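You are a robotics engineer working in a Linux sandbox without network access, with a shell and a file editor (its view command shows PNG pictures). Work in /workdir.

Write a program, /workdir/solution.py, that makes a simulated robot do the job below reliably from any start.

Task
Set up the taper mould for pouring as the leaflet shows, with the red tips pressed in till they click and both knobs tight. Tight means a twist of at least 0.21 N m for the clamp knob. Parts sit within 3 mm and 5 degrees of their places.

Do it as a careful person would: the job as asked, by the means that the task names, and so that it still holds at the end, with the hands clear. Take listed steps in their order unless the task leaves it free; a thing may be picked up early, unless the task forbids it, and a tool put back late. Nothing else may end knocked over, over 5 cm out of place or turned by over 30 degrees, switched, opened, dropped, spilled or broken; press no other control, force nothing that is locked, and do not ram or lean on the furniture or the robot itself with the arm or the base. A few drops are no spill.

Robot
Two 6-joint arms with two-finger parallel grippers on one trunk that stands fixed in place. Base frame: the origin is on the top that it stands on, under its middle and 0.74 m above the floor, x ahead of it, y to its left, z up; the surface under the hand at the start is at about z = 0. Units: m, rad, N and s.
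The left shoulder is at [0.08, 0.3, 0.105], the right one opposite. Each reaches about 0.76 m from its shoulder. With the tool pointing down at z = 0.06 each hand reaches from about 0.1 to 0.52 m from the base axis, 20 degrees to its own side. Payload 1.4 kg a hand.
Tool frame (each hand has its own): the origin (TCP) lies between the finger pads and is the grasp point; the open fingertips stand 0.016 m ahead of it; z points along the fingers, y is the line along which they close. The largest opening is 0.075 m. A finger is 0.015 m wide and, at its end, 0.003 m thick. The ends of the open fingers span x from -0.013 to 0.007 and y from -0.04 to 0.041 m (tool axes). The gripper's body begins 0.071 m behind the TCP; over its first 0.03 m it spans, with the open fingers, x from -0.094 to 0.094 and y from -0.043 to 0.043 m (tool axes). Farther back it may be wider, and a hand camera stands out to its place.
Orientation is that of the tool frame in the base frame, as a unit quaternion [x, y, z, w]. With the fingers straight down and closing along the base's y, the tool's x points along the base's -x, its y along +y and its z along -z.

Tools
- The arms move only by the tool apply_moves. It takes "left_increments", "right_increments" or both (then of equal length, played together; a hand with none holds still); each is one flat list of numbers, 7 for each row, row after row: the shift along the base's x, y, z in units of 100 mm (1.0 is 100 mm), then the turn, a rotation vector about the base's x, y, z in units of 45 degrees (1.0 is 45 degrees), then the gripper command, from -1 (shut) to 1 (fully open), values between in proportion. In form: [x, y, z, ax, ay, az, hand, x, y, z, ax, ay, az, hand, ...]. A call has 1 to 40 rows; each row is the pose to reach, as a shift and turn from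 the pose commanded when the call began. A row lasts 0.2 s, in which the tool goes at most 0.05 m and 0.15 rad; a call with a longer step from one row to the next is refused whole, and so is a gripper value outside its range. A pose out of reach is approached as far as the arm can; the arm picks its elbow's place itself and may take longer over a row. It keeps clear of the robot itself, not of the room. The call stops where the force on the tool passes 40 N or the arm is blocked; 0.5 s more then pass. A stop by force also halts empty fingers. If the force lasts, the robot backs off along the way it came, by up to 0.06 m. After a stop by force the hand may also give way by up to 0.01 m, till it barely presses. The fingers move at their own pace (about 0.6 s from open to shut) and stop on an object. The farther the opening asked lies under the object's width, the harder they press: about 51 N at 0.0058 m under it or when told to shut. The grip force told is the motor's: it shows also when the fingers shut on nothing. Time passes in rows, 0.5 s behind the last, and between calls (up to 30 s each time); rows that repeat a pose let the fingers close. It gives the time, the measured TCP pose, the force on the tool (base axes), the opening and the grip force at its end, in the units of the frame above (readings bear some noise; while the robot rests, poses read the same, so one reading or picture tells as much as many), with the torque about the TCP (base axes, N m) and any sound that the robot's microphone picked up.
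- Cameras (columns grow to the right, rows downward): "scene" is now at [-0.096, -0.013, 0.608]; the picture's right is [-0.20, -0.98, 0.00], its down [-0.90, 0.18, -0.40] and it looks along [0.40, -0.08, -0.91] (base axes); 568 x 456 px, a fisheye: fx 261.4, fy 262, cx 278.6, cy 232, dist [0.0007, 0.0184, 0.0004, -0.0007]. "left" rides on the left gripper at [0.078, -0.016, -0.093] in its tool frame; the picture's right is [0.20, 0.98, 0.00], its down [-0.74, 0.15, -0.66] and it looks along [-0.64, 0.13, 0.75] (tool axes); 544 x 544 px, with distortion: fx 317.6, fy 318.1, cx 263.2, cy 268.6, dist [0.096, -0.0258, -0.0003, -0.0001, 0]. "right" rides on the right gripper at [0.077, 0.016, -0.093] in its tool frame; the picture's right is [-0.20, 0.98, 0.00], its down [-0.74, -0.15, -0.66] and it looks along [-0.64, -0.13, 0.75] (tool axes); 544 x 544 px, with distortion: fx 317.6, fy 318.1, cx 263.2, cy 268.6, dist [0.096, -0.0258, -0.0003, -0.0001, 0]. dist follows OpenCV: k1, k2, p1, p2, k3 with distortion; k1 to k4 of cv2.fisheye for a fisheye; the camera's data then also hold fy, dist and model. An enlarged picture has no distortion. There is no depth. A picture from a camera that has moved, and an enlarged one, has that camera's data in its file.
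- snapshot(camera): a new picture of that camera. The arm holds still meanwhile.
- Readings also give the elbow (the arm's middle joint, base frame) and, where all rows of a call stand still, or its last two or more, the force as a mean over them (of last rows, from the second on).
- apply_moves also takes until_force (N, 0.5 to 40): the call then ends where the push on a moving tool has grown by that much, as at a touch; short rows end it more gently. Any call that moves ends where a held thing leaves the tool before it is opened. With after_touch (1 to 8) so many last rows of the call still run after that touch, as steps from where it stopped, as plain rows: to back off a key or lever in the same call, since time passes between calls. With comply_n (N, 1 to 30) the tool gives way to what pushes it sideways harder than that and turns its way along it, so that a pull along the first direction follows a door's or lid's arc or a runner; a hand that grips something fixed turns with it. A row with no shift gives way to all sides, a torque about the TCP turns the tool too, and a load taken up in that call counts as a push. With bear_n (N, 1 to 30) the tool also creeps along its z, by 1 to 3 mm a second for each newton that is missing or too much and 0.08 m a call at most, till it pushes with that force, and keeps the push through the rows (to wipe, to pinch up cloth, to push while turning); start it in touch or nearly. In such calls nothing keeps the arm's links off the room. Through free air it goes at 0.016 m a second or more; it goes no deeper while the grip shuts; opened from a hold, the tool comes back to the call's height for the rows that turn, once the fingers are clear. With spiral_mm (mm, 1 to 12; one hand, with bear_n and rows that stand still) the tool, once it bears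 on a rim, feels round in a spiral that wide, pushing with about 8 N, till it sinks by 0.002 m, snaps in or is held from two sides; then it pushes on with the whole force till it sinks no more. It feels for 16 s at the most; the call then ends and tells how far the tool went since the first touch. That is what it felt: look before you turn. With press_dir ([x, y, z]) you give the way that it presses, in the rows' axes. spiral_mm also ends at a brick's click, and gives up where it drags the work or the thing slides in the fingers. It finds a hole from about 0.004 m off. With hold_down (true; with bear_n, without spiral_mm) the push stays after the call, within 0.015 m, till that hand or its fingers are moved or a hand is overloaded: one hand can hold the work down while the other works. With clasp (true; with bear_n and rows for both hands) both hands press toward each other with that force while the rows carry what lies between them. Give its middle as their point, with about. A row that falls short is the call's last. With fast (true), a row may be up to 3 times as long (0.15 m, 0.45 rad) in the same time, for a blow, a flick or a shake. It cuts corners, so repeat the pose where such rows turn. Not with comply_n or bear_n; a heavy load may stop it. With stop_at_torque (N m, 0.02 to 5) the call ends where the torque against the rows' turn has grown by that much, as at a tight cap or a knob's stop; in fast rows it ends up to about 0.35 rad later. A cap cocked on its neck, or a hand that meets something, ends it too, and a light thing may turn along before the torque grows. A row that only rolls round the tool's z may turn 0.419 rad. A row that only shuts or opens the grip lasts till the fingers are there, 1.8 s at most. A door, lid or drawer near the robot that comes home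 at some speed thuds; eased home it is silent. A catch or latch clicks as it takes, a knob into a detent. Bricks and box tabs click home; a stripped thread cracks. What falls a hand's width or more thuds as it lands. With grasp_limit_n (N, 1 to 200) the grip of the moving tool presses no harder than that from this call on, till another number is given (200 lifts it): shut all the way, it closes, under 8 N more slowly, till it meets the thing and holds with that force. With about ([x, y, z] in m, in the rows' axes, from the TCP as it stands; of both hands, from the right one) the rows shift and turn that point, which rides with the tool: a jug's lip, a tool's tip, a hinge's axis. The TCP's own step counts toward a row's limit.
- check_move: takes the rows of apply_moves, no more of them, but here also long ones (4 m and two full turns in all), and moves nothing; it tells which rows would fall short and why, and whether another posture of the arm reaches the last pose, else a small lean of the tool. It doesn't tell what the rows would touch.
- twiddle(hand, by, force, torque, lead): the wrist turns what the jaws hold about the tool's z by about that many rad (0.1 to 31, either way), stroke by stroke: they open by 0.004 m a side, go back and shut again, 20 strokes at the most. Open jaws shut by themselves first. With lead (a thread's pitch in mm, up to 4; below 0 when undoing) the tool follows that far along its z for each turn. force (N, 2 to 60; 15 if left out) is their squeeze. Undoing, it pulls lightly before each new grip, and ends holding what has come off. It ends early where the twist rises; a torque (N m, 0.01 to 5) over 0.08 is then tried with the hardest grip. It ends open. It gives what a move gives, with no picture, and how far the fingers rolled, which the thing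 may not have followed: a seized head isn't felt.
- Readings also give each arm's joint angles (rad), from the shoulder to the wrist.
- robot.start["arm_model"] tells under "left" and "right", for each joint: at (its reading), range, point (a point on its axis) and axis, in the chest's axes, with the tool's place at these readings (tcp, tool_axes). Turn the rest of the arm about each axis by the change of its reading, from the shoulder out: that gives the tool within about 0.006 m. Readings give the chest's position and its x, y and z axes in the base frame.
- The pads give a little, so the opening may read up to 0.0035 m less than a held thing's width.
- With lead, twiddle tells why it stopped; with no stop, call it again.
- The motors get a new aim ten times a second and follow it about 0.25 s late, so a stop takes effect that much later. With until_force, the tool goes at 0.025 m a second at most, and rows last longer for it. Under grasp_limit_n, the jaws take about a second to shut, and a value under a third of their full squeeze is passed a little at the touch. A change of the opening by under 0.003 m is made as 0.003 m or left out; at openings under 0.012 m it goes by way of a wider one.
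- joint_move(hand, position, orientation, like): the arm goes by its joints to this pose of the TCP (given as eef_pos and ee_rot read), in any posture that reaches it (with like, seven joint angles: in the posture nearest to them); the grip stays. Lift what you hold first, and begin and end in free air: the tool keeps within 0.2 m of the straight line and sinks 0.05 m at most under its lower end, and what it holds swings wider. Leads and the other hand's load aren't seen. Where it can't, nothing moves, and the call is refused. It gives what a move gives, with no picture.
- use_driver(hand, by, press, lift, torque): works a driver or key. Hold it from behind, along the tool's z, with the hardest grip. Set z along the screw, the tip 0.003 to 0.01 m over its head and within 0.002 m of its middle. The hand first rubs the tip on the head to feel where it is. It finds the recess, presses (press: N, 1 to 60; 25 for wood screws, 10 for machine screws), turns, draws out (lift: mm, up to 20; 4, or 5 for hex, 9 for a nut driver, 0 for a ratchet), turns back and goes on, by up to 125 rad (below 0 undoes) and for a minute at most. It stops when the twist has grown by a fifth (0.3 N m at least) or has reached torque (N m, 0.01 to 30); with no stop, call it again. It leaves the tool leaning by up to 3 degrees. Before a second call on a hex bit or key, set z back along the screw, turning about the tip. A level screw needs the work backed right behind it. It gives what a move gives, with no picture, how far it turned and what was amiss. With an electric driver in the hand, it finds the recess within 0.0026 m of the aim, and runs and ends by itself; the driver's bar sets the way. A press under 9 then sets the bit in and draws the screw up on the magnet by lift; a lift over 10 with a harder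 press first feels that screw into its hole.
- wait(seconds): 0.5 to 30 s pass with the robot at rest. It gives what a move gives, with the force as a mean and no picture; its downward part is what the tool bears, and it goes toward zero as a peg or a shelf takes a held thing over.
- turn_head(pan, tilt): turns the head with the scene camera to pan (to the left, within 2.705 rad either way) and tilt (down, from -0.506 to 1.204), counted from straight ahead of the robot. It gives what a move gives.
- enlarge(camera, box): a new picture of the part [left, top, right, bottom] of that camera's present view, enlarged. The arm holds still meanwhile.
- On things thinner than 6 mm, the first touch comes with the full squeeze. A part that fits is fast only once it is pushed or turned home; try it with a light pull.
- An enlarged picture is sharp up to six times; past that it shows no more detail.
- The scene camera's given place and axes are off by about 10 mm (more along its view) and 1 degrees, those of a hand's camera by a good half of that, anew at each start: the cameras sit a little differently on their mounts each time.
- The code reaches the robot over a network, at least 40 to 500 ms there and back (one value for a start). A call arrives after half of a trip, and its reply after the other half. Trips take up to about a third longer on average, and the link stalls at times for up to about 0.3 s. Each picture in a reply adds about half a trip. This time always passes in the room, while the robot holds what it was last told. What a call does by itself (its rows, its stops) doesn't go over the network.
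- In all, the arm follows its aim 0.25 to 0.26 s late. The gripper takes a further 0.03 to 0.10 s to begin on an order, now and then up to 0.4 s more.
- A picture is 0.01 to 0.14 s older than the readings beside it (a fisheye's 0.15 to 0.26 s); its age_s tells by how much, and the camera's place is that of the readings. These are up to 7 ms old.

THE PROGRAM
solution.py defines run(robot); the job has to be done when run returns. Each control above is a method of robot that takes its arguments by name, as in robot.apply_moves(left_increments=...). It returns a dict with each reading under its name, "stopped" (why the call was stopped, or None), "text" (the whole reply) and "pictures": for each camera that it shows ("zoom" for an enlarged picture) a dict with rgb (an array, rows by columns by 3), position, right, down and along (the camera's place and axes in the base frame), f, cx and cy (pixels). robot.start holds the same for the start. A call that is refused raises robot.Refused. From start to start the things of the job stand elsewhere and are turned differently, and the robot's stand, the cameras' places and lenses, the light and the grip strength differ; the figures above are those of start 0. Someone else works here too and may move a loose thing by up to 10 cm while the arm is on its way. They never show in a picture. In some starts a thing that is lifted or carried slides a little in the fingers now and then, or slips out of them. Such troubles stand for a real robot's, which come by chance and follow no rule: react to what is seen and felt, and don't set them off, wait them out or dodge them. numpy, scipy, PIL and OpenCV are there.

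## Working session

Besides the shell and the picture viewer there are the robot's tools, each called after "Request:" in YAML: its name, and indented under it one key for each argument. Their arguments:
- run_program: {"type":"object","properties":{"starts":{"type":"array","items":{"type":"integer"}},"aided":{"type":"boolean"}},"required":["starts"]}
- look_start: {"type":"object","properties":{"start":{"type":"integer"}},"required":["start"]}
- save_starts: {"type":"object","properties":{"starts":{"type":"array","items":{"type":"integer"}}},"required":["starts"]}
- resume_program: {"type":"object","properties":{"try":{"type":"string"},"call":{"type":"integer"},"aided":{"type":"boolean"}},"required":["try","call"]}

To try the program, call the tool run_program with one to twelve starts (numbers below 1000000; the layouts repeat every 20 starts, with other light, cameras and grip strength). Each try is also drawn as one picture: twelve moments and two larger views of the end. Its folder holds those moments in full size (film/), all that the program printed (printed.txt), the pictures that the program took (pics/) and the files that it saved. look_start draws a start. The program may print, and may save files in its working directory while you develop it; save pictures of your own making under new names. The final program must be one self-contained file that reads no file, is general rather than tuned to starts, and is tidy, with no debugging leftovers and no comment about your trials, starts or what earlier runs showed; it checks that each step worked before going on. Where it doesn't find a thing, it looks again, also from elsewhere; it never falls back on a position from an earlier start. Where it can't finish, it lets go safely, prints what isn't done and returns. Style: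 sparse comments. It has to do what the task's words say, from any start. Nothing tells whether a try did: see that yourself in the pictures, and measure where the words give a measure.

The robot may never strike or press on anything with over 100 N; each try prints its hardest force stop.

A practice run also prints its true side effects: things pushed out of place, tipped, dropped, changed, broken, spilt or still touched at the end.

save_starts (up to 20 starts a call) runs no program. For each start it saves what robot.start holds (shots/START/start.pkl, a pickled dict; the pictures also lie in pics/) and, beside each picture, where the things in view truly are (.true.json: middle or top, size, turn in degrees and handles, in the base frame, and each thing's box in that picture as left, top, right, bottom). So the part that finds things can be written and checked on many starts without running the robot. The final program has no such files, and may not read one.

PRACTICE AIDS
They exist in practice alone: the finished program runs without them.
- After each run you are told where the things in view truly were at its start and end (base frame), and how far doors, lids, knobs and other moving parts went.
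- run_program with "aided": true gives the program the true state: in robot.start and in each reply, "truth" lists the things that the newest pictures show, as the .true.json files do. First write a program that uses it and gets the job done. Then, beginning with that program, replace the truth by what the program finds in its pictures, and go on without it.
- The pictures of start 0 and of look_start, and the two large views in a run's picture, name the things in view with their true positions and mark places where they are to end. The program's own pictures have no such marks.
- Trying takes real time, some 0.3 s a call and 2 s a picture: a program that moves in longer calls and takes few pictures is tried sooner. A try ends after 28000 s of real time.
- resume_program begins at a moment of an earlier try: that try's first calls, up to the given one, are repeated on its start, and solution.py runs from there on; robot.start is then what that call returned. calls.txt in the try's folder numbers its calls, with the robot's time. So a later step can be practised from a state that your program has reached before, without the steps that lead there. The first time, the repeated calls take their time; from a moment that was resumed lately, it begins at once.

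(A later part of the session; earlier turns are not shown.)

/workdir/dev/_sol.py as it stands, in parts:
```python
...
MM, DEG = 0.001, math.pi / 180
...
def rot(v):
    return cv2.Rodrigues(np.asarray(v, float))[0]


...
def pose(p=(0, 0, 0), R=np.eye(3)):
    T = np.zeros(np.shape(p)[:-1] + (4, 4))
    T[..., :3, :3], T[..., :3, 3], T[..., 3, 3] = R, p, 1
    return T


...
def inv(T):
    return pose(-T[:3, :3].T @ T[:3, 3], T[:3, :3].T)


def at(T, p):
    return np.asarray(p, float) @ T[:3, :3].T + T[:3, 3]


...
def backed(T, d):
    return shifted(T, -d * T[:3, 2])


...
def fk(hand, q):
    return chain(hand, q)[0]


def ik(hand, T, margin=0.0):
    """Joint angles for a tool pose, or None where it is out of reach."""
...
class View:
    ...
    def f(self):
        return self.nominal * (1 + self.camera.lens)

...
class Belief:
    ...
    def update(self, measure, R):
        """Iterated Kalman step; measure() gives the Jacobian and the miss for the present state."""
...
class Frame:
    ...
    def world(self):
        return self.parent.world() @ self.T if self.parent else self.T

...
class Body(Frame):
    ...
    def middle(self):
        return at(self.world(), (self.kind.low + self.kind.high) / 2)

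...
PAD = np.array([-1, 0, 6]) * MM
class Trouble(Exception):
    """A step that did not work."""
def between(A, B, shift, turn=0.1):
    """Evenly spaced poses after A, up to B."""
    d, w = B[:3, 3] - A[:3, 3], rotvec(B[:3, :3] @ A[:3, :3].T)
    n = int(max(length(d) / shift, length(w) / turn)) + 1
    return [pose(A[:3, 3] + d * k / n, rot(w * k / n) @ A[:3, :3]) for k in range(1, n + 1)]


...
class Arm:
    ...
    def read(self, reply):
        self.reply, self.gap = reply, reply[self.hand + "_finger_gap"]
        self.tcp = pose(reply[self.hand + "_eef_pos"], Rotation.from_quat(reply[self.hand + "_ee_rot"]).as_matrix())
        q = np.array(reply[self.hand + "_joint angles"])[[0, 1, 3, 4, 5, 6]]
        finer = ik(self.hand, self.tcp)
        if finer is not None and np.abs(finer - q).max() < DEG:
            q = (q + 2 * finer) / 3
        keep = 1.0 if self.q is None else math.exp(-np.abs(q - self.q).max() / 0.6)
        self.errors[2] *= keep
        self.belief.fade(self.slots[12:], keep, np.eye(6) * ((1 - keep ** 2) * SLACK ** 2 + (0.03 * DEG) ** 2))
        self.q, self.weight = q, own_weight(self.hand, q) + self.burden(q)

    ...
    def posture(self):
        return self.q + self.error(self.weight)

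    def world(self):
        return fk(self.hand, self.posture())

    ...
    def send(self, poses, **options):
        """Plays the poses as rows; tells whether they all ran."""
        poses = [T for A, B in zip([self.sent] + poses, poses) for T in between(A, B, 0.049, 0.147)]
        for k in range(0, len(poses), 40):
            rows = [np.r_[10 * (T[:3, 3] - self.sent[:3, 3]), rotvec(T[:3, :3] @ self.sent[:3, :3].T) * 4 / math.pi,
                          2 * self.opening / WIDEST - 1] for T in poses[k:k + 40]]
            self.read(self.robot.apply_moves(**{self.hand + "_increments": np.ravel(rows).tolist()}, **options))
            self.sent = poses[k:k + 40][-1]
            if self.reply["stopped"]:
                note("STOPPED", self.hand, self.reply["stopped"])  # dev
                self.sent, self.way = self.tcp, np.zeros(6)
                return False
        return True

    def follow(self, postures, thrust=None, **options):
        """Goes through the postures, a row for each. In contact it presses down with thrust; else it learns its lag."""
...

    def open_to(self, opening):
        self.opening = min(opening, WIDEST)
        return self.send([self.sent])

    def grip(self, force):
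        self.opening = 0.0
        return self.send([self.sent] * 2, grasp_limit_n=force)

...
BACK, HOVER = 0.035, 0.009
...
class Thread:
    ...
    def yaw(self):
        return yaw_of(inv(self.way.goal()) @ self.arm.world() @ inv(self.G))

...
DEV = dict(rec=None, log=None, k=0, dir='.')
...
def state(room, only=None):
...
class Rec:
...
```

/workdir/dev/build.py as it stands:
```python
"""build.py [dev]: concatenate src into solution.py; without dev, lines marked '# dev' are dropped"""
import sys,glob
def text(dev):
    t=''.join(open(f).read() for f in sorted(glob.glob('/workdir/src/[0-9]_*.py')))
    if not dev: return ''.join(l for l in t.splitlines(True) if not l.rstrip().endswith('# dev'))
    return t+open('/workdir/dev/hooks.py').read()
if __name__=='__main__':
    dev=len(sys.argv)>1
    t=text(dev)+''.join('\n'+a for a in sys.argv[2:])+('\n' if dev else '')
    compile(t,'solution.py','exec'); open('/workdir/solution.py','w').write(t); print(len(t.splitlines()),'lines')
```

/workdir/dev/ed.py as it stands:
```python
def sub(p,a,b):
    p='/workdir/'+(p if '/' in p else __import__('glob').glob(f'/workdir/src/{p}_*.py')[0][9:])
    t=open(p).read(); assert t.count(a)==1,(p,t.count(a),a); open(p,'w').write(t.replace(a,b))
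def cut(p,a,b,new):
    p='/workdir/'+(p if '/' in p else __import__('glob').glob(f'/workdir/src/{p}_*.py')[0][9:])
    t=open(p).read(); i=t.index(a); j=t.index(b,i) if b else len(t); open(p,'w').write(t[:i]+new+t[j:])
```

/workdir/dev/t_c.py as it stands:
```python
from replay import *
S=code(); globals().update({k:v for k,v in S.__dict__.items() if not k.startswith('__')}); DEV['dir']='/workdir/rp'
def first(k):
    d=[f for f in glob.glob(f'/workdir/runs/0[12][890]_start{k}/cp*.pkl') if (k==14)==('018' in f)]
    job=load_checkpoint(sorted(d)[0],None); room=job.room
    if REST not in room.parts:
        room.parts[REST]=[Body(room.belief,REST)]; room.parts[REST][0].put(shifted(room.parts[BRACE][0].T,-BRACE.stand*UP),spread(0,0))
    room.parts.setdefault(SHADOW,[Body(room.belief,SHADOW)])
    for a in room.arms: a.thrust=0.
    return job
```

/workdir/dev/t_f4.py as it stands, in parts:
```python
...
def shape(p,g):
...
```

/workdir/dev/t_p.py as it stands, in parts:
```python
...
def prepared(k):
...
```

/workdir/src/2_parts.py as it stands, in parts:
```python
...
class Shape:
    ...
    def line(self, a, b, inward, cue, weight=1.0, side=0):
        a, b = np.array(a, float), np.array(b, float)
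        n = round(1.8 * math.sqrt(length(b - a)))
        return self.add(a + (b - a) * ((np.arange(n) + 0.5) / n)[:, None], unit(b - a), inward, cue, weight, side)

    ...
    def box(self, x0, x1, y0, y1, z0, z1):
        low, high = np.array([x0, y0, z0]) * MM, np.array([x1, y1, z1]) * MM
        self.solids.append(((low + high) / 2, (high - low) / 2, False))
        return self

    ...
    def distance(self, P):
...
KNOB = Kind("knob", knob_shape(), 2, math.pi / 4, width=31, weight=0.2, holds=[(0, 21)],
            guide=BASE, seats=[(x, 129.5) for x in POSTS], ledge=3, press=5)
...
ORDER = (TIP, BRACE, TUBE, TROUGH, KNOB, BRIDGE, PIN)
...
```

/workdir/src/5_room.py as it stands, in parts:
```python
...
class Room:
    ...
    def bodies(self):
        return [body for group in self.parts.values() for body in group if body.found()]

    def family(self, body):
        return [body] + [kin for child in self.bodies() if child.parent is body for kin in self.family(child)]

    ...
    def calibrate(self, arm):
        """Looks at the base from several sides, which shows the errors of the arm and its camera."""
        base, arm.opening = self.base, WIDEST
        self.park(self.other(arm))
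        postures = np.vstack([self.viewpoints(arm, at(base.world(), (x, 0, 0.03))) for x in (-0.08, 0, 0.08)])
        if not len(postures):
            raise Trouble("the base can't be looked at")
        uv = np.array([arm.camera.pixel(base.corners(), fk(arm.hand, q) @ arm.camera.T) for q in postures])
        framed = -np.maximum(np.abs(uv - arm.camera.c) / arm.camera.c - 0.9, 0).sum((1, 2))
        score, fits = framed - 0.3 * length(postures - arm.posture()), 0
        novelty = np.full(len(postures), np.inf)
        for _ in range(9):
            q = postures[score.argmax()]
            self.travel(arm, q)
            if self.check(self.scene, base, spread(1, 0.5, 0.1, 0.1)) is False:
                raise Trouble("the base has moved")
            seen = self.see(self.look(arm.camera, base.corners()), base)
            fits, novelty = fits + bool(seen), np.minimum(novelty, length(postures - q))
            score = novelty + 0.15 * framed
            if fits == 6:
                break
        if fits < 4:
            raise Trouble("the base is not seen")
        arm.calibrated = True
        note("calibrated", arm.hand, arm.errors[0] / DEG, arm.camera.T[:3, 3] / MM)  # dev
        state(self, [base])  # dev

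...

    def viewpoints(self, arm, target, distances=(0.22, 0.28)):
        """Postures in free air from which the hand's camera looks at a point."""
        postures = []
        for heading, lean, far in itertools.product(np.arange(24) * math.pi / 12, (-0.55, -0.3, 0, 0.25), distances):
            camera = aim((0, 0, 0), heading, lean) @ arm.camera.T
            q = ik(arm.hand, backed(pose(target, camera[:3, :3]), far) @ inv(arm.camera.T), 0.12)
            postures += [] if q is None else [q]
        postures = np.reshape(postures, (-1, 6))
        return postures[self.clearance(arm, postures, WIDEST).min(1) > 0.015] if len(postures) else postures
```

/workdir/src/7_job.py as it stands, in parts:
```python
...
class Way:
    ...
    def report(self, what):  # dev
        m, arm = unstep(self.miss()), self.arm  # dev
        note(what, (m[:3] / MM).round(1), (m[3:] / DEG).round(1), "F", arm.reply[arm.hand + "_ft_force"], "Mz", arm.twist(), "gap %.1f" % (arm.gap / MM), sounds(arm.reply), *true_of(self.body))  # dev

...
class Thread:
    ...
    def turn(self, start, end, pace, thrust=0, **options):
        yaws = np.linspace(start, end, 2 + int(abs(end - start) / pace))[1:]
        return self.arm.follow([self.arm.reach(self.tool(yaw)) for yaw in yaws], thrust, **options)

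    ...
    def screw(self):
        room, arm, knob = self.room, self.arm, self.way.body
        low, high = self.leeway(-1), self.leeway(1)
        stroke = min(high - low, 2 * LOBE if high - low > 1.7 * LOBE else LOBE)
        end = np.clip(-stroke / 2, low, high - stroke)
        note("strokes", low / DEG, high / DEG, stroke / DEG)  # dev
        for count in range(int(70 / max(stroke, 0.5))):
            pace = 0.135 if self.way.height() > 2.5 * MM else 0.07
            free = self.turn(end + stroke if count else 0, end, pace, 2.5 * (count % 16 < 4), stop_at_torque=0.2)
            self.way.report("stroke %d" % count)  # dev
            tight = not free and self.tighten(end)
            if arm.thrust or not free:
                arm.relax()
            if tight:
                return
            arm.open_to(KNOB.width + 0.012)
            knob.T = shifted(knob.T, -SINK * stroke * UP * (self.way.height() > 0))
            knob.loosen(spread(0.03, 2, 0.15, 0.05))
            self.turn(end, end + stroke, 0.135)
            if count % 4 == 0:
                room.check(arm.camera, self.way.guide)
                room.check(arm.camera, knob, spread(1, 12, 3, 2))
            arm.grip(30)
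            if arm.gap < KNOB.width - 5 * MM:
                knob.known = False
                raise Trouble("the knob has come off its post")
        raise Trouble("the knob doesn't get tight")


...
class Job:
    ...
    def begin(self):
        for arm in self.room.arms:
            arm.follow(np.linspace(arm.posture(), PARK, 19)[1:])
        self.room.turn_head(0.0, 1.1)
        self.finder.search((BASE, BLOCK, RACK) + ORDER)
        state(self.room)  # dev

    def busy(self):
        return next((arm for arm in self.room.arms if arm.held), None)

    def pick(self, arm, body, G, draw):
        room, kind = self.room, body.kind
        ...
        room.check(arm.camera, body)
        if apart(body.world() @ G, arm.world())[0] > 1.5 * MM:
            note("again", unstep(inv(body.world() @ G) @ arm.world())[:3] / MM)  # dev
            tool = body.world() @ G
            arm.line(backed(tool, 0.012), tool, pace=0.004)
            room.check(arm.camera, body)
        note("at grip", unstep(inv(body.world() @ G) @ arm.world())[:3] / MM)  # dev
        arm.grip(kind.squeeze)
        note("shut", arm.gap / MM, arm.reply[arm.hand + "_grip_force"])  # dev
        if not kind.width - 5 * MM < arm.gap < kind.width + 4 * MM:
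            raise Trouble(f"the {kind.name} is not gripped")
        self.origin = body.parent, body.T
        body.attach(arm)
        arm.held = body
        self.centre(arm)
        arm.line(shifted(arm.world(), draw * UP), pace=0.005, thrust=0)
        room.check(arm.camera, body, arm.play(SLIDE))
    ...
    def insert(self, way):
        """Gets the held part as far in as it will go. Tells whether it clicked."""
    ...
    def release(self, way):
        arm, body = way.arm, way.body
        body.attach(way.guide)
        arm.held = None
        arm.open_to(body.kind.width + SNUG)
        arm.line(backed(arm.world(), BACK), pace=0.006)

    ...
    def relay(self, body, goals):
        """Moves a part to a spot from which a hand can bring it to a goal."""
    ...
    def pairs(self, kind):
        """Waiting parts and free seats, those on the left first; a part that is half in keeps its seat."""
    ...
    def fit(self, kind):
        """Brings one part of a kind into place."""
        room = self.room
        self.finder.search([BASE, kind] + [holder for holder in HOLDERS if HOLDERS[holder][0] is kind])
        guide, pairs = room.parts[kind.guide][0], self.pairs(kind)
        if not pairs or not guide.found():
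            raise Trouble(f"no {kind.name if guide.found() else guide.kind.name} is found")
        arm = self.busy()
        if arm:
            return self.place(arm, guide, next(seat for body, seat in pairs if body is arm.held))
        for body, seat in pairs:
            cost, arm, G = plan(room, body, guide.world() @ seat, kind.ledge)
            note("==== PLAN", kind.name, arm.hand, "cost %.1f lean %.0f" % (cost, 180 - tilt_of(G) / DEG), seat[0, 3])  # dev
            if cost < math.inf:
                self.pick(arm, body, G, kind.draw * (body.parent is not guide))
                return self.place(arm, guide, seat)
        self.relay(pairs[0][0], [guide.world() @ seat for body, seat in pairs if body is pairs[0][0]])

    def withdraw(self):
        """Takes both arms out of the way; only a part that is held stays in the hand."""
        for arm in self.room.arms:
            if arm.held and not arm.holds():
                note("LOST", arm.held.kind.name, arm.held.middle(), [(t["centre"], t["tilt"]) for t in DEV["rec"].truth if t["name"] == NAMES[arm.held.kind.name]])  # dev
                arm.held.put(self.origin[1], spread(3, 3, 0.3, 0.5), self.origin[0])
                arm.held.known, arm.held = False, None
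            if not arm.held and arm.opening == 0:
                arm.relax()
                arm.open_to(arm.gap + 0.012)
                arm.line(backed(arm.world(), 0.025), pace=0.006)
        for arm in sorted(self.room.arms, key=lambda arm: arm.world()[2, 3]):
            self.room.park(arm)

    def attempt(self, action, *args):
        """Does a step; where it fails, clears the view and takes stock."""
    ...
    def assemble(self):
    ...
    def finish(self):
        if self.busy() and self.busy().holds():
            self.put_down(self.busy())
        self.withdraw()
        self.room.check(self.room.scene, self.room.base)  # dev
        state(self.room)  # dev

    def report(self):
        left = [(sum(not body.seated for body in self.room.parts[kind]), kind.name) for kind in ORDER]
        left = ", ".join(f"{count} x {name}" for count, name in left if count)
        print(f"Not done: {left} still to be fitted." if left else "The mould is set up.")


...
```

```bash
cd /workdir/dev; cat > fake.py <<'E'
"""fake.py LAYOUT [slip call numbers]: kinematic stand-in, vision always says yes"""
from t_p import *
import traceback
class Fake:
    class Refused(Exception): pass
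    def __init__(s,job):
        s.job=job; s.T={a.hand:fk(a.hand,a.q) for a in job.room.arms}; s.gap={h:.05 for h in s.T}; s.t=0; s.n=0; s.strokes=0; s.slips=[]
        s.start=s.reply()
    def reply(s,stopped=None):
        r=dict(time=s.t,stopped=stopped,text='',pictures={})
        for h,T in s.T.items():
            q=ik(h,T,-.05); assert q is not None,(h,T)
            r.update({h+'_eef_pos':T[:3,3],h+'_ee_rot':Rotation.from_matrix(T[:3,:3]).as_quat(),h+'_joint angles':np.insert(q,2,0),h+'_finger_gap':s.gap[h],h+'_ft_force':[0,0,0],h+'_moment':[0,0,.5*(s.strokes%9==0)],h+'_grip_force':0})
        return r
    def apply_moves(s,**kw):
        s.n+=1
        for h in s.T:
            if h+'_increments' in kw:
                rows=np.reshape(kw[h+'_increments'],(-1,7)); x=rows[-1]; s.t+=.2*len(rows)+.5
                s.T[h]=pose(s.T[h][:3,3]+x[:3]/10,rot(x[3:6]*math.pi/4)@s.T[h][:3,:3])
                if x[6]>-1: s.gap[h]=(x[6]+1)/2*.075
                elif 'grasp_limit_n' in kw:
                    p=at(s.T[h],PAD); b=min((b for b in s.job.room.bodies() if b.kind in ORDER and not b.seated),key=lambda b:b.kind.shape.distance(at(inv(b.world()),[p]))[0]); s.gap[h]=b.kind.width
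                elif s.n in s.slips: s.gap[h]=0
        if 'stop_at_torque' in kw:
            s.strokes+=1
            if s.strokes%9==0: return s.reply('torque')
        return s.reply()
    def enlarge(s,camera,box):
        assert box[2]>box[0]
        return dict(pictures=dict(zoom=dict(rgb=np.zeros((64,64,3),'u1'),f=100,cx=32,cy=32)))
job=prepared(int(sys.argv[1])); f=Fake(job); f.slips=[int(a) for a in sys.argv[2:]]; r=Rec.__new__(Rec); r.__dict__.update(r=f,Refused=f.Refused,n=0,t=0,truth=[],f=None); DEV['rec']=r
job.robot=job.room.robot=r; job.origin=None
for a in job.room.arms: a.robot=r; a.sent=f.T[a.hand]; a.read(f.start); a.calibrated=False; a.lag*=0
S.STIFFNESS*=1e3; S.THREAD=1*MM
Room.see=lambda *a,**k: True
S.checkpoint=lambda *a:0
t=time.time(); job.assemble(); job.finish(); job.report(); print(r.n,'calls',f.t,'s','cpu',time.time()-t)
E
timeout 500 python3 fake.py 11 14 100 2>&1 | tail -20; grep -E "!!!!|RELAY|LOST|strokes" ../rp/notes.txt; timeout 500 python3 fake.py 18 2>&1 | tail;  grep -E "!!!!|RELAY|LOST|strokes" ../rp/notes.txt
```

```text
Looking again: the tip has slipped out
The mould is set up.
684 calls 814.4000000000016 s cpu 31.57486915588379
[33 44s] !!!! TROUBLE the tip has slipped out
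[33 44s] LOST tip [0.29 0.06 0.02] []
[169 152s] ==== RELAY bridge right 12.68004756699655 [0.16 0.04] 59.99999999999999
[396 399s] strokes -83.07888029396938 83.07888029396938 90.0
[462 507s] strokes -85.94366926962348 80.21409131831525 90.0
Looking again: a pose is out of reach
Looking again: the knob is out of reach
Looking again: the knob is out of reach
Traceback (most recent call last):
  File "/workdir/dev/fake.py", line 38, in <module>
    t=time.time(); job.assemble(); job.finish(); job.report(); print(r.n,'calls',f.t,'s','cpu',time.time()-t)
                   ~~~~~~~~~~~~^^
  File "/workdir/dev/_sol.py", line 1760, in assemble
    raise Trouble(f"a {kind.name} could not be fitted")
_sol.Trouble: a knob could not be fitted
[320 364s] strokes -65.89014644004467 60.16056848873644 90.0
[364 449s] !!!! TROUBLE a pose is out of reach
[386 462s] strokes -37.24225668350351 71.6197243913529 90.0
[430 546s] !!!! TROUBLE a pose is out of reach
[452 558s] strokes -45.83662361046586 80.21409131831525 90.0
[496 643s] !!!! TROUBLE a pose is out of reach
[518 655s] strokes -45.83662361046586 80.21409131831525 90.0
[562 740s] !!!! TROUBLE a pose is out of reach
[584 753s] strokes -45.83662361046586 80.21409131831525 90.0
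[628 837s] !!!! TROUBLE a pose is out of reach
[654 859s] strokes -85.94366926962348 80.21409131831525 90.0
[700 945s] !!!! TROUBLE the knob is out of reach
[706 950s] !!!! TROUBLE the knob is out of reach
```

```bash
cd /workdir/dev; cat > /tmp/e.py <<'E'
import sys; sys.path.insert(0,'/workdir/dev')
from ed import *
sub('4','''    def open_to(self''','''    def back_off(self, distance):
        """Draws the open hand straight back, as far as the arm can."""
        postures = (ik(self.hand, T, 0.01) for T in between(self.world(), backed(self.world(), distance), 0.006))
        self.follow([self.posture(), *itertools.takewhile(lambda q: q is not None, postures)])

    def open_to(self''')
sub('7',"arm.line(backed(arm.world(), BACK), pace=0.006)","arm.back_off(BACK)")
sub('7',"arm.line(backed(arm.world(), 0.025), pace=0.006)","arm.back_off(BACK)")
sub('7',"""            if tight:
                return
            arm.open_to(KNOB.width + 0.012)
""","""            arm.open_to(KNOB.width + 0.012)
            if tight:
                return self.turn(self.yaw(), 0, 0.135)
""")
sub('7',"""        self.relay(pairs[0][0], [guide.world() @ seat for body, seat in pairs if body is pairs[0][0]])
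""","""        first = pairs[0][0]
        if first.parent is guide:
            raise Trouble(f"the {kind.name} can't be gripped again")
        self.relay(first, [guide.world() @ seat for body, seat in pairs if body is first])
""")
E
python3 /tmp/e.py; timeout 500 python3 fake.py 18 2>&1 | tail;  grep -E "!!!!|RELAY|LOST|strokes" ../rp/notes.txt; cd ..
python3 dev/build.py dev 'OPT=dict(cap=1300,troubles=5)'; df -h /workdir | tail -1
```

```text
Looking again: the base can't be looked at
Looking again: the base can't be looked at
Looking again: the base can't be looked at
Traceback (most recent call last):
  File "/workdir/dev/fake.py", line 38, in <module>
    t=time.time(); job.assemble(); job.finish(); job.report(); print(r.n,'calls',f.t,'s','cpu',time.time()-t)
                   ~~~~~~~~~~~~^^
  File "/workdir/dev/_sol.py", line 1768, in assemble
    raise Trouble(f"a {kind.name} could not be fitted")
_sol.Trouble: a pin could not be fitted
[320 367s] strokes -65.89014644004467 60.16056848873644 90.0
[387 472s] strokes -85.94366926962348 80.21409131831525 90.0
[458 583s] !!!! TROUBLE the base can't be looked at
[462 583s] !!!! TROUBLE the base can't be looked at
[466 583s] !!!! TROUBLE the base can't be looked at
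[470 583s] !!!! TROUBLE the base can't be looked at
[474 583s] !!!! TROUBLE the base can't be looked at
[478 583s] !!!! TROUBLE the base can't be looked at
[482 583s] !!!! TROUBLE the base can't be looked at
[486 583s] !!!! TROUBLE the base can't be looked at
[490 583s] !!!! TROUBLE the base can't be looked at
[494 583s] !!!! TROUBLE the base can't be looked at
[498 583s] !!!! TROUBLE the base can't be looked at
1935 lines
/dev/vda        252G  2.4G   79G   3% /
```

```bash
cd /workdir/dev; cat > /tmp/e.py <<'E'
import sys; sys.path.insert(0,'/workdir/dev')
from ed import *
sub('5',"distances=(0.22, 0.28)):","distances):")
sub('5',"(-0.55, -0.3, 0, 0.25), distances","(-0.55, -0.3, 0, 0.25, 0.5), distances")
sub('5',"""        postures = np.vstack([self.viewpoints(arm, at(base.world(), (x, 0, 0.03))) for x in (-0.08, 0, 0.08)])
""","""        height = max(kin.middle()[2] for kin in self.family(base)) - 0.03
        postures = np.vstack([self.viewpoints(arm, at(base.world(), (x, 0, height)), (0.22, 0.28)) for x in (-0.08, 0, 0.08)])
""")
sub('7',"""        state(self.room)  # dev

    def busy""","""        state(self.room)  # dev
        for arm in self.room.arms:
            if self.room.base.known and not arm.calibrated:
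                self.attempt(self.room.calibrate, arm)

    def busy""")
E
python3 /tmp/e.py; cat > /tmp/t.py <<'E'
import sys; sys.path.insert(0,'/workdir/dev')
from t_p import *
for k in range(20):
    room=prepared(k).room; out=[]
    for a in room.arms:
        a.calibrated=False
        out.append(sum(len(room.viewpoints(a,at(room.base.world(),(x,0,.039)),(.22,.28))) for x in (-.08,0,.08)))
    print(k,out,end='; ')
E
python3 /tmp/t.py; timeout 500 python3 fake.py 18 2>&1 | tail -3; cd ..; python3 dev/build.py dev 'OPT=dict(cap=1300,troubles=5)'
```

```text
0 [16, 76]; 1 [78, 108]; 2 [114, 67]; 3 [124, 40]; 4 [101, 77]; 5 [26, 110]; 6 [79, 111]; 7 [101, 81]; 8 [117, 67]; 9 [80, 114]; 10 [82, 6]; 11 [86, 100]; 12 [103, 76]; 13 [110, 76]; 14 [111, 77]; 15 [110, 65]; 16 [111, 78]; 17 [68, 59]; 18 [68, 26]; 19 [133, 7]; The mould is set up.
628 calls 785.3000000000004 s cpu 21.940673112869263
1939 lines
```

Request:
run_program:
  starts: [20,28,30,31,32,34,38,39]
  aided: true

```text
start 20: the program ran to its end; ended at 380 s after 243 calls; force stops 0; side effects: mould tip is still touched; picture: runs/027_start20/film.png
truly, at the start (base frame, m): mould base middle [0.249, -0.202, 0.068], turned -90.0 degrees; mould tube middle [0.33, 0.218, 0.06], turned -93.0 degrees; mould tube middle [0.327, 0.17, 0.06], turned -93.0 degrees; mould tube middle [0.325, 0.123, 0.06], turned -93.0 degrees; wick pin middle [0.261, -0.5, 0.085], turned -87.0 degrees; mould tube middle [0.323, 0.075, 0.06], turned -93.0 degrees; wick pin middle [0.263, -0.545, 0.085], turned -87.0 degrees; mould tube middle [0.32, 0.027, 0.06], turned -93.0 degrees; wick pin middle [0.265, -0.589, 0.085], turned -87.0 degrees; tube brace middle [0.441, -0.369, 0.017],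 turned -86.0 degrees; pouring trough middle [0.432, 0.024, 0.014], turned -96.0 degrees; wick bridge middle [0.357, -0.219, 0.006], turned -91.0 degrees; mould tip middle [0.309, 0.338, 0.012], turned 142.0 degrees; mould tip middle [0.219, 0.109, 0.012], turned -159.0 degrees; mould tip middle [0.081, 0.119, 0.012], turned -46.0 degrees; mould tip middle [0.141, -0.113, 0.012], turned 107.0 degrees
truly, at the end (base frame, m): mould base middle [0.249, -0.202, 0.068], turned -90.0 degrees; mould tube middle [0.33, 0.218, 0.06], turned -93.0 degrees; wick pin middle [0.256, -0.41, 0.085], turned -87.0 degrees; mould tube middle [0.327, 0.17, 0.06], turned -93.0 degrees; wick pin middle [0.259, -0.455, 0.085], turned -87.0 degrees; mould tube middle [0.325, 0.123, 0.06], turned -93.0 degrees; wick pin middle [0.261, -0.5, 0.085], turned -87.0 degrees; mould tube middle [0.323, 0.075, 0.06], turned -93.0 degrees; wick pin middle [0.263, -0.545, 0.085], turned -87.0 degrees; mould tube middle [0.32, 0.027, 0.06], turned -93.0 degrees; wick pin middle [0.265, -0.589, 0.085], turned -87.0 degrees; tube brace middle [0.441, -0.369, 0.017], turned -86.0 degrees; pouring trough middle [0.432, 0.024, 0.014], turned -96.0 degrees; wick bridge middle [0.357, -0.219, 0.006], turned -91.0 degrees; mould tip middle [0.298, 0.304, 0.541], turned 78.0 degrees; mould tip middle [0.219, 0.109, 0.012], turned -159.0 degrees
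Looking again: there is no place for the tip
Looking again: there is no place for the tip
Looking again: there is no place for the tip
Looking again: there is no place for the tip
Looking again: there is no place for the tip
Stopped: too many troubles
Stopped: there is no place for the tip
Not done: 5 x tip, 1 x brace, 5 x tube, 1 x trough, 2 x knob, 1 x bridge, 5 x pin still to be fitted.

start 28: the program ran to its end; ended at 189 s after 190 calls; force stops 0; side effects: none; picture: runs/027_start28/film.png
truly, at the start (base frame, m): mould base middle [0.335, 0.055, 0.068], turned -88.0 degrees; wick pin middle [0.335, -0.177, 0.085], turned -73.0 degrees; mould tube middle [0.389, 0.468, 0.06], turned -93.0 degrees; wick pin middle [0.348, -0.22, 0.085], turned -73.0 degrees; mould tube middle [0.387, 0.42, 0.06], turned -93.0 degrees; wick pin middle [0.361, -0.263, 0.085], turned -73.0 degrees; mould tube middle [0.385, 0.372, 0.06], turned -93.0 degrees; wick pin middle [0.375, -0.306, 0.085], turned -73.0 degrees; mould tube middle [0.383, 0.324, 0.06], turned -93.0 degrees; wick pin middle [0.388, -0.349, 0.085], turned -73.0 degrees; tube brace middle [0.475, -0.166, 0.017], turned -91.0 degrees; pouring trough middle [0.475, 0.232, 0.014], turned -92.0 degrees; wick bridge middle [0.143, 0.015, 0.006], turned -91.0 degrees; mould tip middle [0.484, 0.487, 0.012], turned 140.0 degrees; mould tip middle [0.304, 0.296, 0.012], turned 63.0 degrees; mould tip middle [0.18, 0.246, 0.012], turned 87.0 degrees
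truly, at the end (base frame, m): mould base middle [0.335, 0.055, 0.068], turned -88.0 degrees; mould tube middle [0.391, 0.516, 0.06], turned -93.0 degrees; wick pin middle [0.335, -0.177, 0.085], turned -73.0 degrees; mould tube middle [0.389, 0.468, 0.06], turned -93.0 degrees; wick pin middle [0.348, -0.22, 0.085], turned -73.0 degrees; mould tube middle [0.387, 0.42, 0.06], turned -93.0 degrees; wick pin middle [0.361, -0.263, 0.085], turned -73.0 degrees; mould tube middle [0.385, 0.372, 0.06], turned -93.0 degrees; wick pin middle [0.375, -0.306, 0.085], turned -73.0 degrees; mould tube middle [0.383, 0.324, 0.06], turned -93.0 degrees; wick pin middle [0.388, -0.349, 0.085], turned -73.0 degrees; tube brace middle [0.475, -0.166, 0.017], turned -91.0 degrees; pouring trough middle [0.475, 0.232, 0.014], turned -92.0 degrees; wick bridge middle [0.143, 0.015, 0.006], turned -91.0 degrees; mould tip middle [0.207, 0.45, 0.012], turned -11.0 degrees; mould tip middle [0.481, 0.489, 0.012], turned 136.0 degrees
Looking again: the tip is not gripped
Looking again: the tip is not gripped
Looking again: the tip is not gripped
Looking again: the tip is not gripped
Looking again: the tip is not gripped
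Stopped: too many troubles
Not done: 5 x tip, 1 x brace, 5 x tube, 1 x trough, 2 x knob, 1 x bridge, 5 x pin still to be fitted.

start 30: the program ran to its end; ended at 203 s after 186 calls; force stops 0; side effects: none; picture: runs/027_start30/film.png
truly, at the start (base frame, m): mould base middle [0.256, 0.258, 0.068], turned -84.0 degrees; mould tube middle [0.278, 0.673, 0.06], turned -90.0 degrees; wick pin middle [0.192, 0.02, 0.085], turned -86.0 degrees; mould tube middle [0.278, 0.625, 0.06], turned -90.0 degrees; wick pin middle [0.195, -0.025, 0.085], turned -86.0 degrees; mould tube middle [0.278, 0.577, 0.06], turned -90.0 degrees; wick pin middle [0.198, -0.07, 0.085], turned -86.0 degrees; mould tube middle [0.278, 0.529, 0.06], turned -90.0 degrees; wick pin middle [0.201, -0.114, 0.085], turned -86.0 degrees; wick pin middle [0.204, -0.159, 0.085], turned -86.0 degrees; tube brace middle [0.375, 0.071, 0.017], turned -91.0 degrees; pouring trough middle [0.381, 0.444, 0.014], turned -93.0 degrees; wick bridge middle [-0.026, 0.352, 0.006], turned 94.0 degrees; mould tip middle [0.178, 0.544, 0.012], turned 121.0 degrees; mould tip middle [0.113, 0.722, 0.012], turned -77.0 degrees; mould tip middle [0.396, 0.695, 0.012], turned 13.0 degrees
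truly, at the end (base frame, m): mould base middle [0.256, 0.258, 0.068], turned -84.0 degrees; mould tube middle [0.278, 0.673, 0.06], turned -90.0 degrees; wick pin middle [0.192, 0.02, 0.085], turned -86.0 degrees; mould tube middle [0.278, 0.625, 0.06], turned -90.0 degrees; wick pin middle [0.195, -0.025, 0.085], turned -86.0 degrees; mould tube middle [0.278, 0.577, 0.06], turned -90.0 degrees; wick pin middle [0.198, -0.07, 0.085], turned -86.0 degrees; mould tube middle [0.278, 0.529, 0.06], turned -90.0 degrees; wick pin middle [0.201, -0.114, 0.085], turned -86.0 degrees; mould tube middle [0.278, 0.481, 0.06], turned -90.0 degrees; wick pin middle [0.204, -0.159, 0.085], turned -86.0 degrees; tube brace middle [0.375, 0.071, 0.017], turned -91.0 degrees; pouring trough middle [0.381, 0.444, 0.014], turned -93.0 degrees; wick bridge middle [-0.026, 0.352, 0.006], turned 94.0 degrees; mould tip middle [0.178, 0.544, 0.012], turned 121.0 degrees; mould tip middle [0.111, 0.722, 0.012], turned -75.0 degrees
Looking again: the tip is not gripped
Looking again: the tip is not gripped
Looking again: the tip is not gripped
Looking again: the tip is not gripped
Looking again: the tip is not gripped
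Stopped: too many troubles
Not done: 5 x tip, 1 x brace, 5 x tube, 1 x trough, 2 x knob, 1 x bridge, 5 x pin still to be fitted.

start 31: the program ran to its end; ended at 186 s after 183 calls; force stops 0; side effects: none; picture: runs/027_start31/film.png
truly, at the start (base frame, m): mould base middle [0.288, -0.03, 0.068], turned -90.0 degrees; mould tube middle [0.337, 0.373, 0.06], turned -88.0 degrees; wick pin middle [0.189, -0.315, 0.085], turned -58.0 degrees; mould tube middle [0.338, 0.325, 0.06], turned -88.0 degrees; wick pin middle [0.213, -0.353, 0.085], turned -58.0 degrees; mould tube middle [0.34, 0.277, 0.06], turned -88.0 degrees; wick pin middle [0.237, -0.391, 0.085], turned -58.0 degrees; mould tube middle [0.341, 0.229, 0.06], turned -88.0 degrees; wick pin middle [0.26, -0.429, 0.085], turned -58.0 degrees; mould tube middle [0.342, 0.181, 0.06], turned -88.0 degrees; wick pin middle [0.284, -0.468, 0.085], turned -58.0 degrees; tube brace middle [0.437, -0.194, 0.017], turned -97.0 degrees; pouring trough middle [0.435, 0.192, 0.014], turned -88.0 degrees; wick bridge middle [0.358, -0.067, 0.006], turned -89.0 degrees; mould tip middle [0.207, 0.193, 0.012], turned 152.0 degrees; mould tip middle [0.261, 0.293, 0.012], turned 169.0 degrees
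truly, at the end (base frame, m): mould base middle [0.288, -0.03, 0.068], turned -90.0 degrees; mould tube middle [0.337, 0.373, 0.06], turned -88.0 degrees; wick pin middle [0.189, -0.315, 0.085], turned -58.0 degrees; mould tube middle [0.338, 0.325, 0.06], turned -88.0 degrees; wick pin middle [0.213, -0.353, 0.085], turned -58.0 degrees; mould tube middle [0.34, 0.277, 0.06], turned -88.0 degrees; wick pin middle [0.237, -0.391, 0.085], turned -58.0 degrees; mould tube middle [0.341, 0.229, 0.06], turned -88.0 degrees; wick pin middle [0.26, -0.429, 0.085], turned -58.0 degrees; mould tube middle [0.342, 0.181, 0.06], turned -88.0 degrees; wick pin middle [0.284, -0.468, 0.085], turned -58.0 degrees; tube brace middle [0.437, -0.194, 0.017], turned -97.0 degrees; pouring trough middle [0.435, 0.192, 0.014], turned -88.0 degrees; wick bridge middle [0.358, -0.067, 0.006], turned -89.0 degrees; mould tip middle [0.207, 0.193, 0.012], turned 152.0 degrees; mould tip middle [0.261, 0.293, 0.012], turned 169.0 degrees
Looking again: the tip is not gripped
Looking again: the tip is not gripped
Looking again: the tip is not gripped
Looking again: the tip is not gripped
Looking again: the tip is not gripped
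Stopped: too many troubles
Not done: 5 x tip, 1 x brace, 5 x tube, 1 x trough, 2 x knob, 1 x bridge, 5 x pin still to be fitted.

start 32: the program ran to its end; ended at 248 s after 214 calls; force stops 0; side effects: none; picture: runs/027_start32/film.png
truly, at the start (base frame, m): mould base middle [0.285, 0.007, 0.068], turned -93.0 degrees; mould tube middle [0.391, 0.344, 0.06], turned -79.0 degrees; wick pin middle [0.303, -0.255, 0.085], turned -102.0 degrees; mould tube middle [0.4, 0.297, 0.06], turned -79.0 degrees; wick pin middle [0.282, -0.295, 0.085], turned -115.0 degrees; mould tube middle [0.409, 0.25, 0.06], turned -79.0 degrees; wick pin middle [0.261, -0.335, 0.085], turned -137.0 degrees; mould tube middle [0.418, 0.202, 0.06], turned -79.0 degrees; mould tube middle [0.427, 0.155, 0.06], turned -79.0 degrees; tube brace middle [0.489, -0.276, 0.017], turned -96.0 degrees; pouring trough middle [0.499, 0.154, 0.014], turned -92.0 degrees; wick bridge middle [0.414, -0.046, 0.006], turned -87.0 degrees; mould tip middle [0.119, 0.115, 0.012], turned -27.0 degrees; mould tip middle [0.243, 0.305, 0.012], turned 72.0 degrees; mould tip middle [0.232, 0.233, 0.012], turned 144.0 degrees; mould tip middle [0.102, 0.421, 0.012], turned -90.0 degrees
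truly, at the end (base frame, m): mould base middle [0.285, 0.007, 0.068], turned -93.0 degrees; mould tube middle [0.391, 0.344, 0.06], turned -79.0 degrees; wick pin middle [0.303, -0.255, 0.085], turned -102.0 degrees; mould tube middle [0.4, 0.297, 0.06], turned -79.0 degrees; wick pin middle [0.282, -0.295, 0.085], turned -115.0 degrees; mould tube middle [0.409, 0.25, 0.06], turned -79.0 degrees; wick pin middle [0.261, -0.335, 0.085], turned -137.0 degrees; mould tube middle [0.418, 0.202, 0.06], turned -79.0 degrees; wick pin middle [0.24, -0.375, 0.085], turned -113.0 degrees; mould tube middle [0.427, 0.155, 0.06], turned -79.0 degrees; wick pin middle [0.219, -0.414, 0.085], turned -115.0 degrees; tube brace middle [0.489, -0.276, 0.017], turned -96.0 degrees; pouring trough middle [0.499, 0.154, 0.014], turned -92.0 degrees; wick bridge middle [0.414, -0.046, 0.006], turned -87.0 degrees; mould tip middle [0.119, 0.115, 0.012], turned -27.0 degrees; mould tip middle [0.243, 0.305, 0.012], turned 72.0 degrees
Looking again: the tip is not gripped
Looking again: the tip is not gripped
Looking again: the tip is not gripped
Looking again: the tip is not gripped
Looking again: the tip is not gripped
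Stopped: too many troubles
Not done: 5 x tip, 1 x brace, 5 x tube, 1 x trough, 2 x knob, 1 x bridge, 5 x pin still to be fitted.

start 34: the program ran to its end; ended at 298 s after 200 calls; force stops 0; side effects: none; picture: runs/027_start34/film.png
truly, at the start (base frame, m): mould base middle [0.318, 0.047, 0.068], turned -84.0 degrees; mould tube middle [0.392, 0.48, 0.06], turned -90.0 degrees; wick pin middle [0.362, -0.198, 0.085], turned -88.0 degrees; mould tube middle [0.392, 0.432, 0.06], turned -90.0 degrees; wick pin middle [0.363, -0.243, 0.085], turned -88.0 degrees; mould tube middle [0.392, 0.384, 0.06], turned -90.0 degrees; wick pin middle [0.364, -0.288, 0.085], turned -88.0 degrees; mould tube middle [0.392, 0.336, 0.06], turned -90.0 degrees; wick pin middle [0.366, -0.332, 0.085], turned -88.0 degrees; mould tube middle [0.391, 0.288, 0.06], turned -90.0 degrees; wick pin middle [0.367, -0.377, 0.085], turned -88.0 degrees; tube brace middle [0.483, -0.175, 0.017], turned -94.0 degrees; pouring trough middle [0.491, 0.226, 0.014], turned -89.0 degrees; wick bridge middle [0.408, 0.052, 0.006], turned -90.0 degrees; mould tip middle [0.293, 0.309, 0.012], turned 172.0 degrees; mould tip middle [0.201, 0.367, 0.012], turned 1.0 degrees
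truly, at the end (base frame, m): mould base middle [0.318, 0.047, 0.068], turned -84.0 degrees; mould tube middle [0.392, 0.48, 0.06], turned -90.0 degrees; wick pin middle [0.362, -0.198, 0.085], turned -88.0 degrees; mould tube middle [0.392, 0.432, 0.06], turned -90.0 degrees; wick pin middle [0.363, -0.243, 0.085], turned -88.0 degrees; mould tube middle [0.392, 0.384, 0.06], turned -90.0 degrees; wick pin middle [0.364, -0.288, 0.085], turned -88.0 degrees; mould tube middle [0.392, 0.336, 0.06], turned -90.0 degrees; wick pin middle [0.366, -0.332, 0.085], turned -88.0 degrees; mould tube middle [0.391, 0.288, 0.06], turned -90.0 degrees; wick pin middle [0.367, -0.377, 0.085], turned -88.0 degrees; tube brace middle [0.483, -0.175, 0.017], turned -94.0 degrees; pouring trough middle [0.491, 0.226, 0.014], turned -89.0 degrees; wick bridge middle [0.408, 0.052, 0.006], turned -90.0 degrees; mould tip middle [0.293, 0.309, 0.012], turned 172.0 degrees; mould tip middle [0.328, 0.504, 0.012], turned -122.0 degrees
Looking again: the tip is not where it was
Looking again: the tip is not gripped
Looking again: the tip is not gripped
Looking again: the tip is not gripped
Looking again: the tip is not gripped
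Stopped: too many troubles
Not done: 5 x tip, 1 x brace, 5 x tube, 1 x trough, 2 x knob, 1 x bridge, 5 x pin still to be fitted.

start 38: the program ran to its end; ended at 322 s after 268 calls; force stops 0; side effects: none; picture: runs/027_start38/film.png
truly, at the start (base frame, m): mould base middle [0.197, 0.136, 0.068], turned 90.0 degrees; mould tube middle [0.288, 0.537, 0.06], turned -93.0 degrees; wick pin middle [0.29, -0.059, 0.085], turned -83.0 degrees; mould tube middle [0.286, 0.489, 0.06], turned -93.0 degrees; wick pin middle [0.294, -0.103, 0.085], turned -81.0 degrees; wick pin middle [0.296, -0.151, 0.085], turned -73.0 degrees; mould tube middle [0.281, 0.394, 0.06], turned -93.0 degrees; wick pin middle [0.301, -0.193, 0.085], turned -63.0 degrees; mould tube middle [0.278, 0.346, 0.06], turned -93.0 degrees; wick pin middle [0.307, -0.242, 0.085], turned -74.0 degrees; tube brace middle [0.395, -0.032, 0.017], turned -90.0 degrees; pouring trough middle [0.396, 0.374, 0.014], turned -92.0 degrees; wick bridge middle [0.278, 0.129, 0.006], turned -87.0 degrees; mould tip middle [0.0, 0.198, 0.012], turned 78.0 degrees; mould tip middle [0.203, 0.611, 0.012], turned 90.0 degrees; mould tip middle [-0.009, 0.49, 0.012], turned 126.0 degrees
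truly, at the end (base frame, m): mould base middle [0.197, 0.136, 0.068], turned 90.0 degrees; mould tube middle [0.288, 0.537, 0.06], turned -93.0 degrees; wick pin middle [0.29, -0.059, 0.085], turned -83.0 degrees; mould tube middle [0.286, 0.489, 0.06], turned -93.0 degrees; wick pin middle [0.294, -0.103, 0.085], turned -81.0 degrees; mould tube middle [0.283, 0.441, 0.06], turned -93.0 degrees; wick pin middle [0.296, -0.151, 0.085], turned -73.0 degrees; mould tube middle [0.281, 0.394, 0.06], turned -93.0 degrees; wick pin middle [0.301, -0.193, 0.085], turned -63.0 degrees; mould tube middle [0.278, 0.346, 0.06], turned -93.0 degrees; wick pin middle [0.307, -0.242, 0.085], turned -74.0 degrees; tube brace middle [0.395, -0.032, 0.017], turned -90.0 degrees; pouring trough middle [0.396, 0.374, 0.014], turned -92.0 degrees; wick bridge middle [0.278, 0.129, 0.006], turned -87.0 degrees; mould tip middle [0.0, 0.198, 0.012], turned 78.0 degrees; mould tip middle [0.197, 0.216, 0.021], turned 20.0 degrees
Looking again: the tip is not gripped
Looking again: the tip is not right down
Looking again: the tip is not gripped
Looking again: the tip is not gripped
Looking again: the tip is not gripped
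Stopped: too many troubles
Not done: 4 x tip, 1 x brace, 5 x tube, 1 x trough, 2 x knob, 1 x bridge, 5 x pin still to be fitted.

start 39: the program ran to its end; ended at 212 s after 215 calls; force stops 0; side effects: none; picture: runs/027_start39/film.png
truly, at the start (base frame, m): mould base middle [0.323, 0.267, 0.068], turned -87.0 degrees; mould tube middle [0.378, 0.685, 0.06], turned -88.0 degrees; wick pin middle [0.341, 0.001, 0.085], turned -123.0 degrees; mould tube middle [0.379, 0.637, 0.06], turned -88.0 degrees; wick pin middle [0.317, -0.036, 0.085], turned -123.0 degrees; mould tube middle [0.381, 0.589, 0.06], turned -88.0 degrees; wick pin middle [0.292, -0.074, 0.085], turned -123.0 degrees; wick pin middle [0.268, -0.112, 0.085], turned -123.0 degrees; wick pin middle [0.243, -0.15, 0.085], turned -123.0 degrees; tube brace middle [0.475, 0.097, 0.017], turned -86.0 degrees; pouring trough middle [0.472, 0.445, 0.014], turned -87.0 degrees; wick bridge middle [0.407, 0.203, 0.006], turned -92.0 degrees; mould tip middle [0.247, 0.764, 0.012], turned -172.0 degrees; mould tip middle [0.109, 0.656, 0.012], turned 1.0 degrees; mould tip middle [0.264, 0.642, 0.012], turned -135.0 degrees; mould tip middle [0.051, 0.475, 0.012], turned -86.0 degrees
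truly, at the end (base frame, m): mould base middle [0.323, 0.267, 0.068], turned -87.0 degrees; mould tube middle [0.378, 0.685, 0.06], turned -88.0 degrees; wick pin middle [0.341, 0.001, 0.085], turned -123.0 degrees; mould tube middle [0.379, 0.637, 0.06], turned -88.0 degrees; wick pin middle [0.317, -0.036, 0.085], turned -123.0 degrees; mould tube middle [0.381, 0.589, 0.06], turned -88.0 degrees; wick pin middle [0.292, -0.074, 0.085], turned -123.0 degrees; mould tube middle [0.382, 0.541, 0.06], turned -88.0 degrees; wick pin middle [0.268, -0.112, 0.085], turned -123.0 degrees; mould tube middle [0.384, 0.493, 0.06], turned -88.0 degrees; wick pin middle [0.243, -0.15, 0.085], turned -123.0 degrees; tube brace middle [0.475, 0.097, 0.017], turned -86.0 degrees; pouring trough middle [0.472, 0.445, 0.014], turned -87.0 degrees; wick bridge middle [0.407, 0.203, 0.006], turned -92.0 degrees; mould tip middle [0.318, 0.745, 0.012], turned -163.0 degrees; mould tip middle [0.109, 0.656, 0.012], turned 1.0 degrees
Looking again: the tip is not gripped
Looking again: the tip is not gripped
Looking again: the tip is not gripped
Looking again: the tip is not where it was
Looking again: the tip is not gripped
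Stopped: too many troubles
Not done: 5 x tip, 1 x brace, 5 x tube, 1 x trough, 2 x knob, 1 x bridge, 5 x pin still to be fitted.
```

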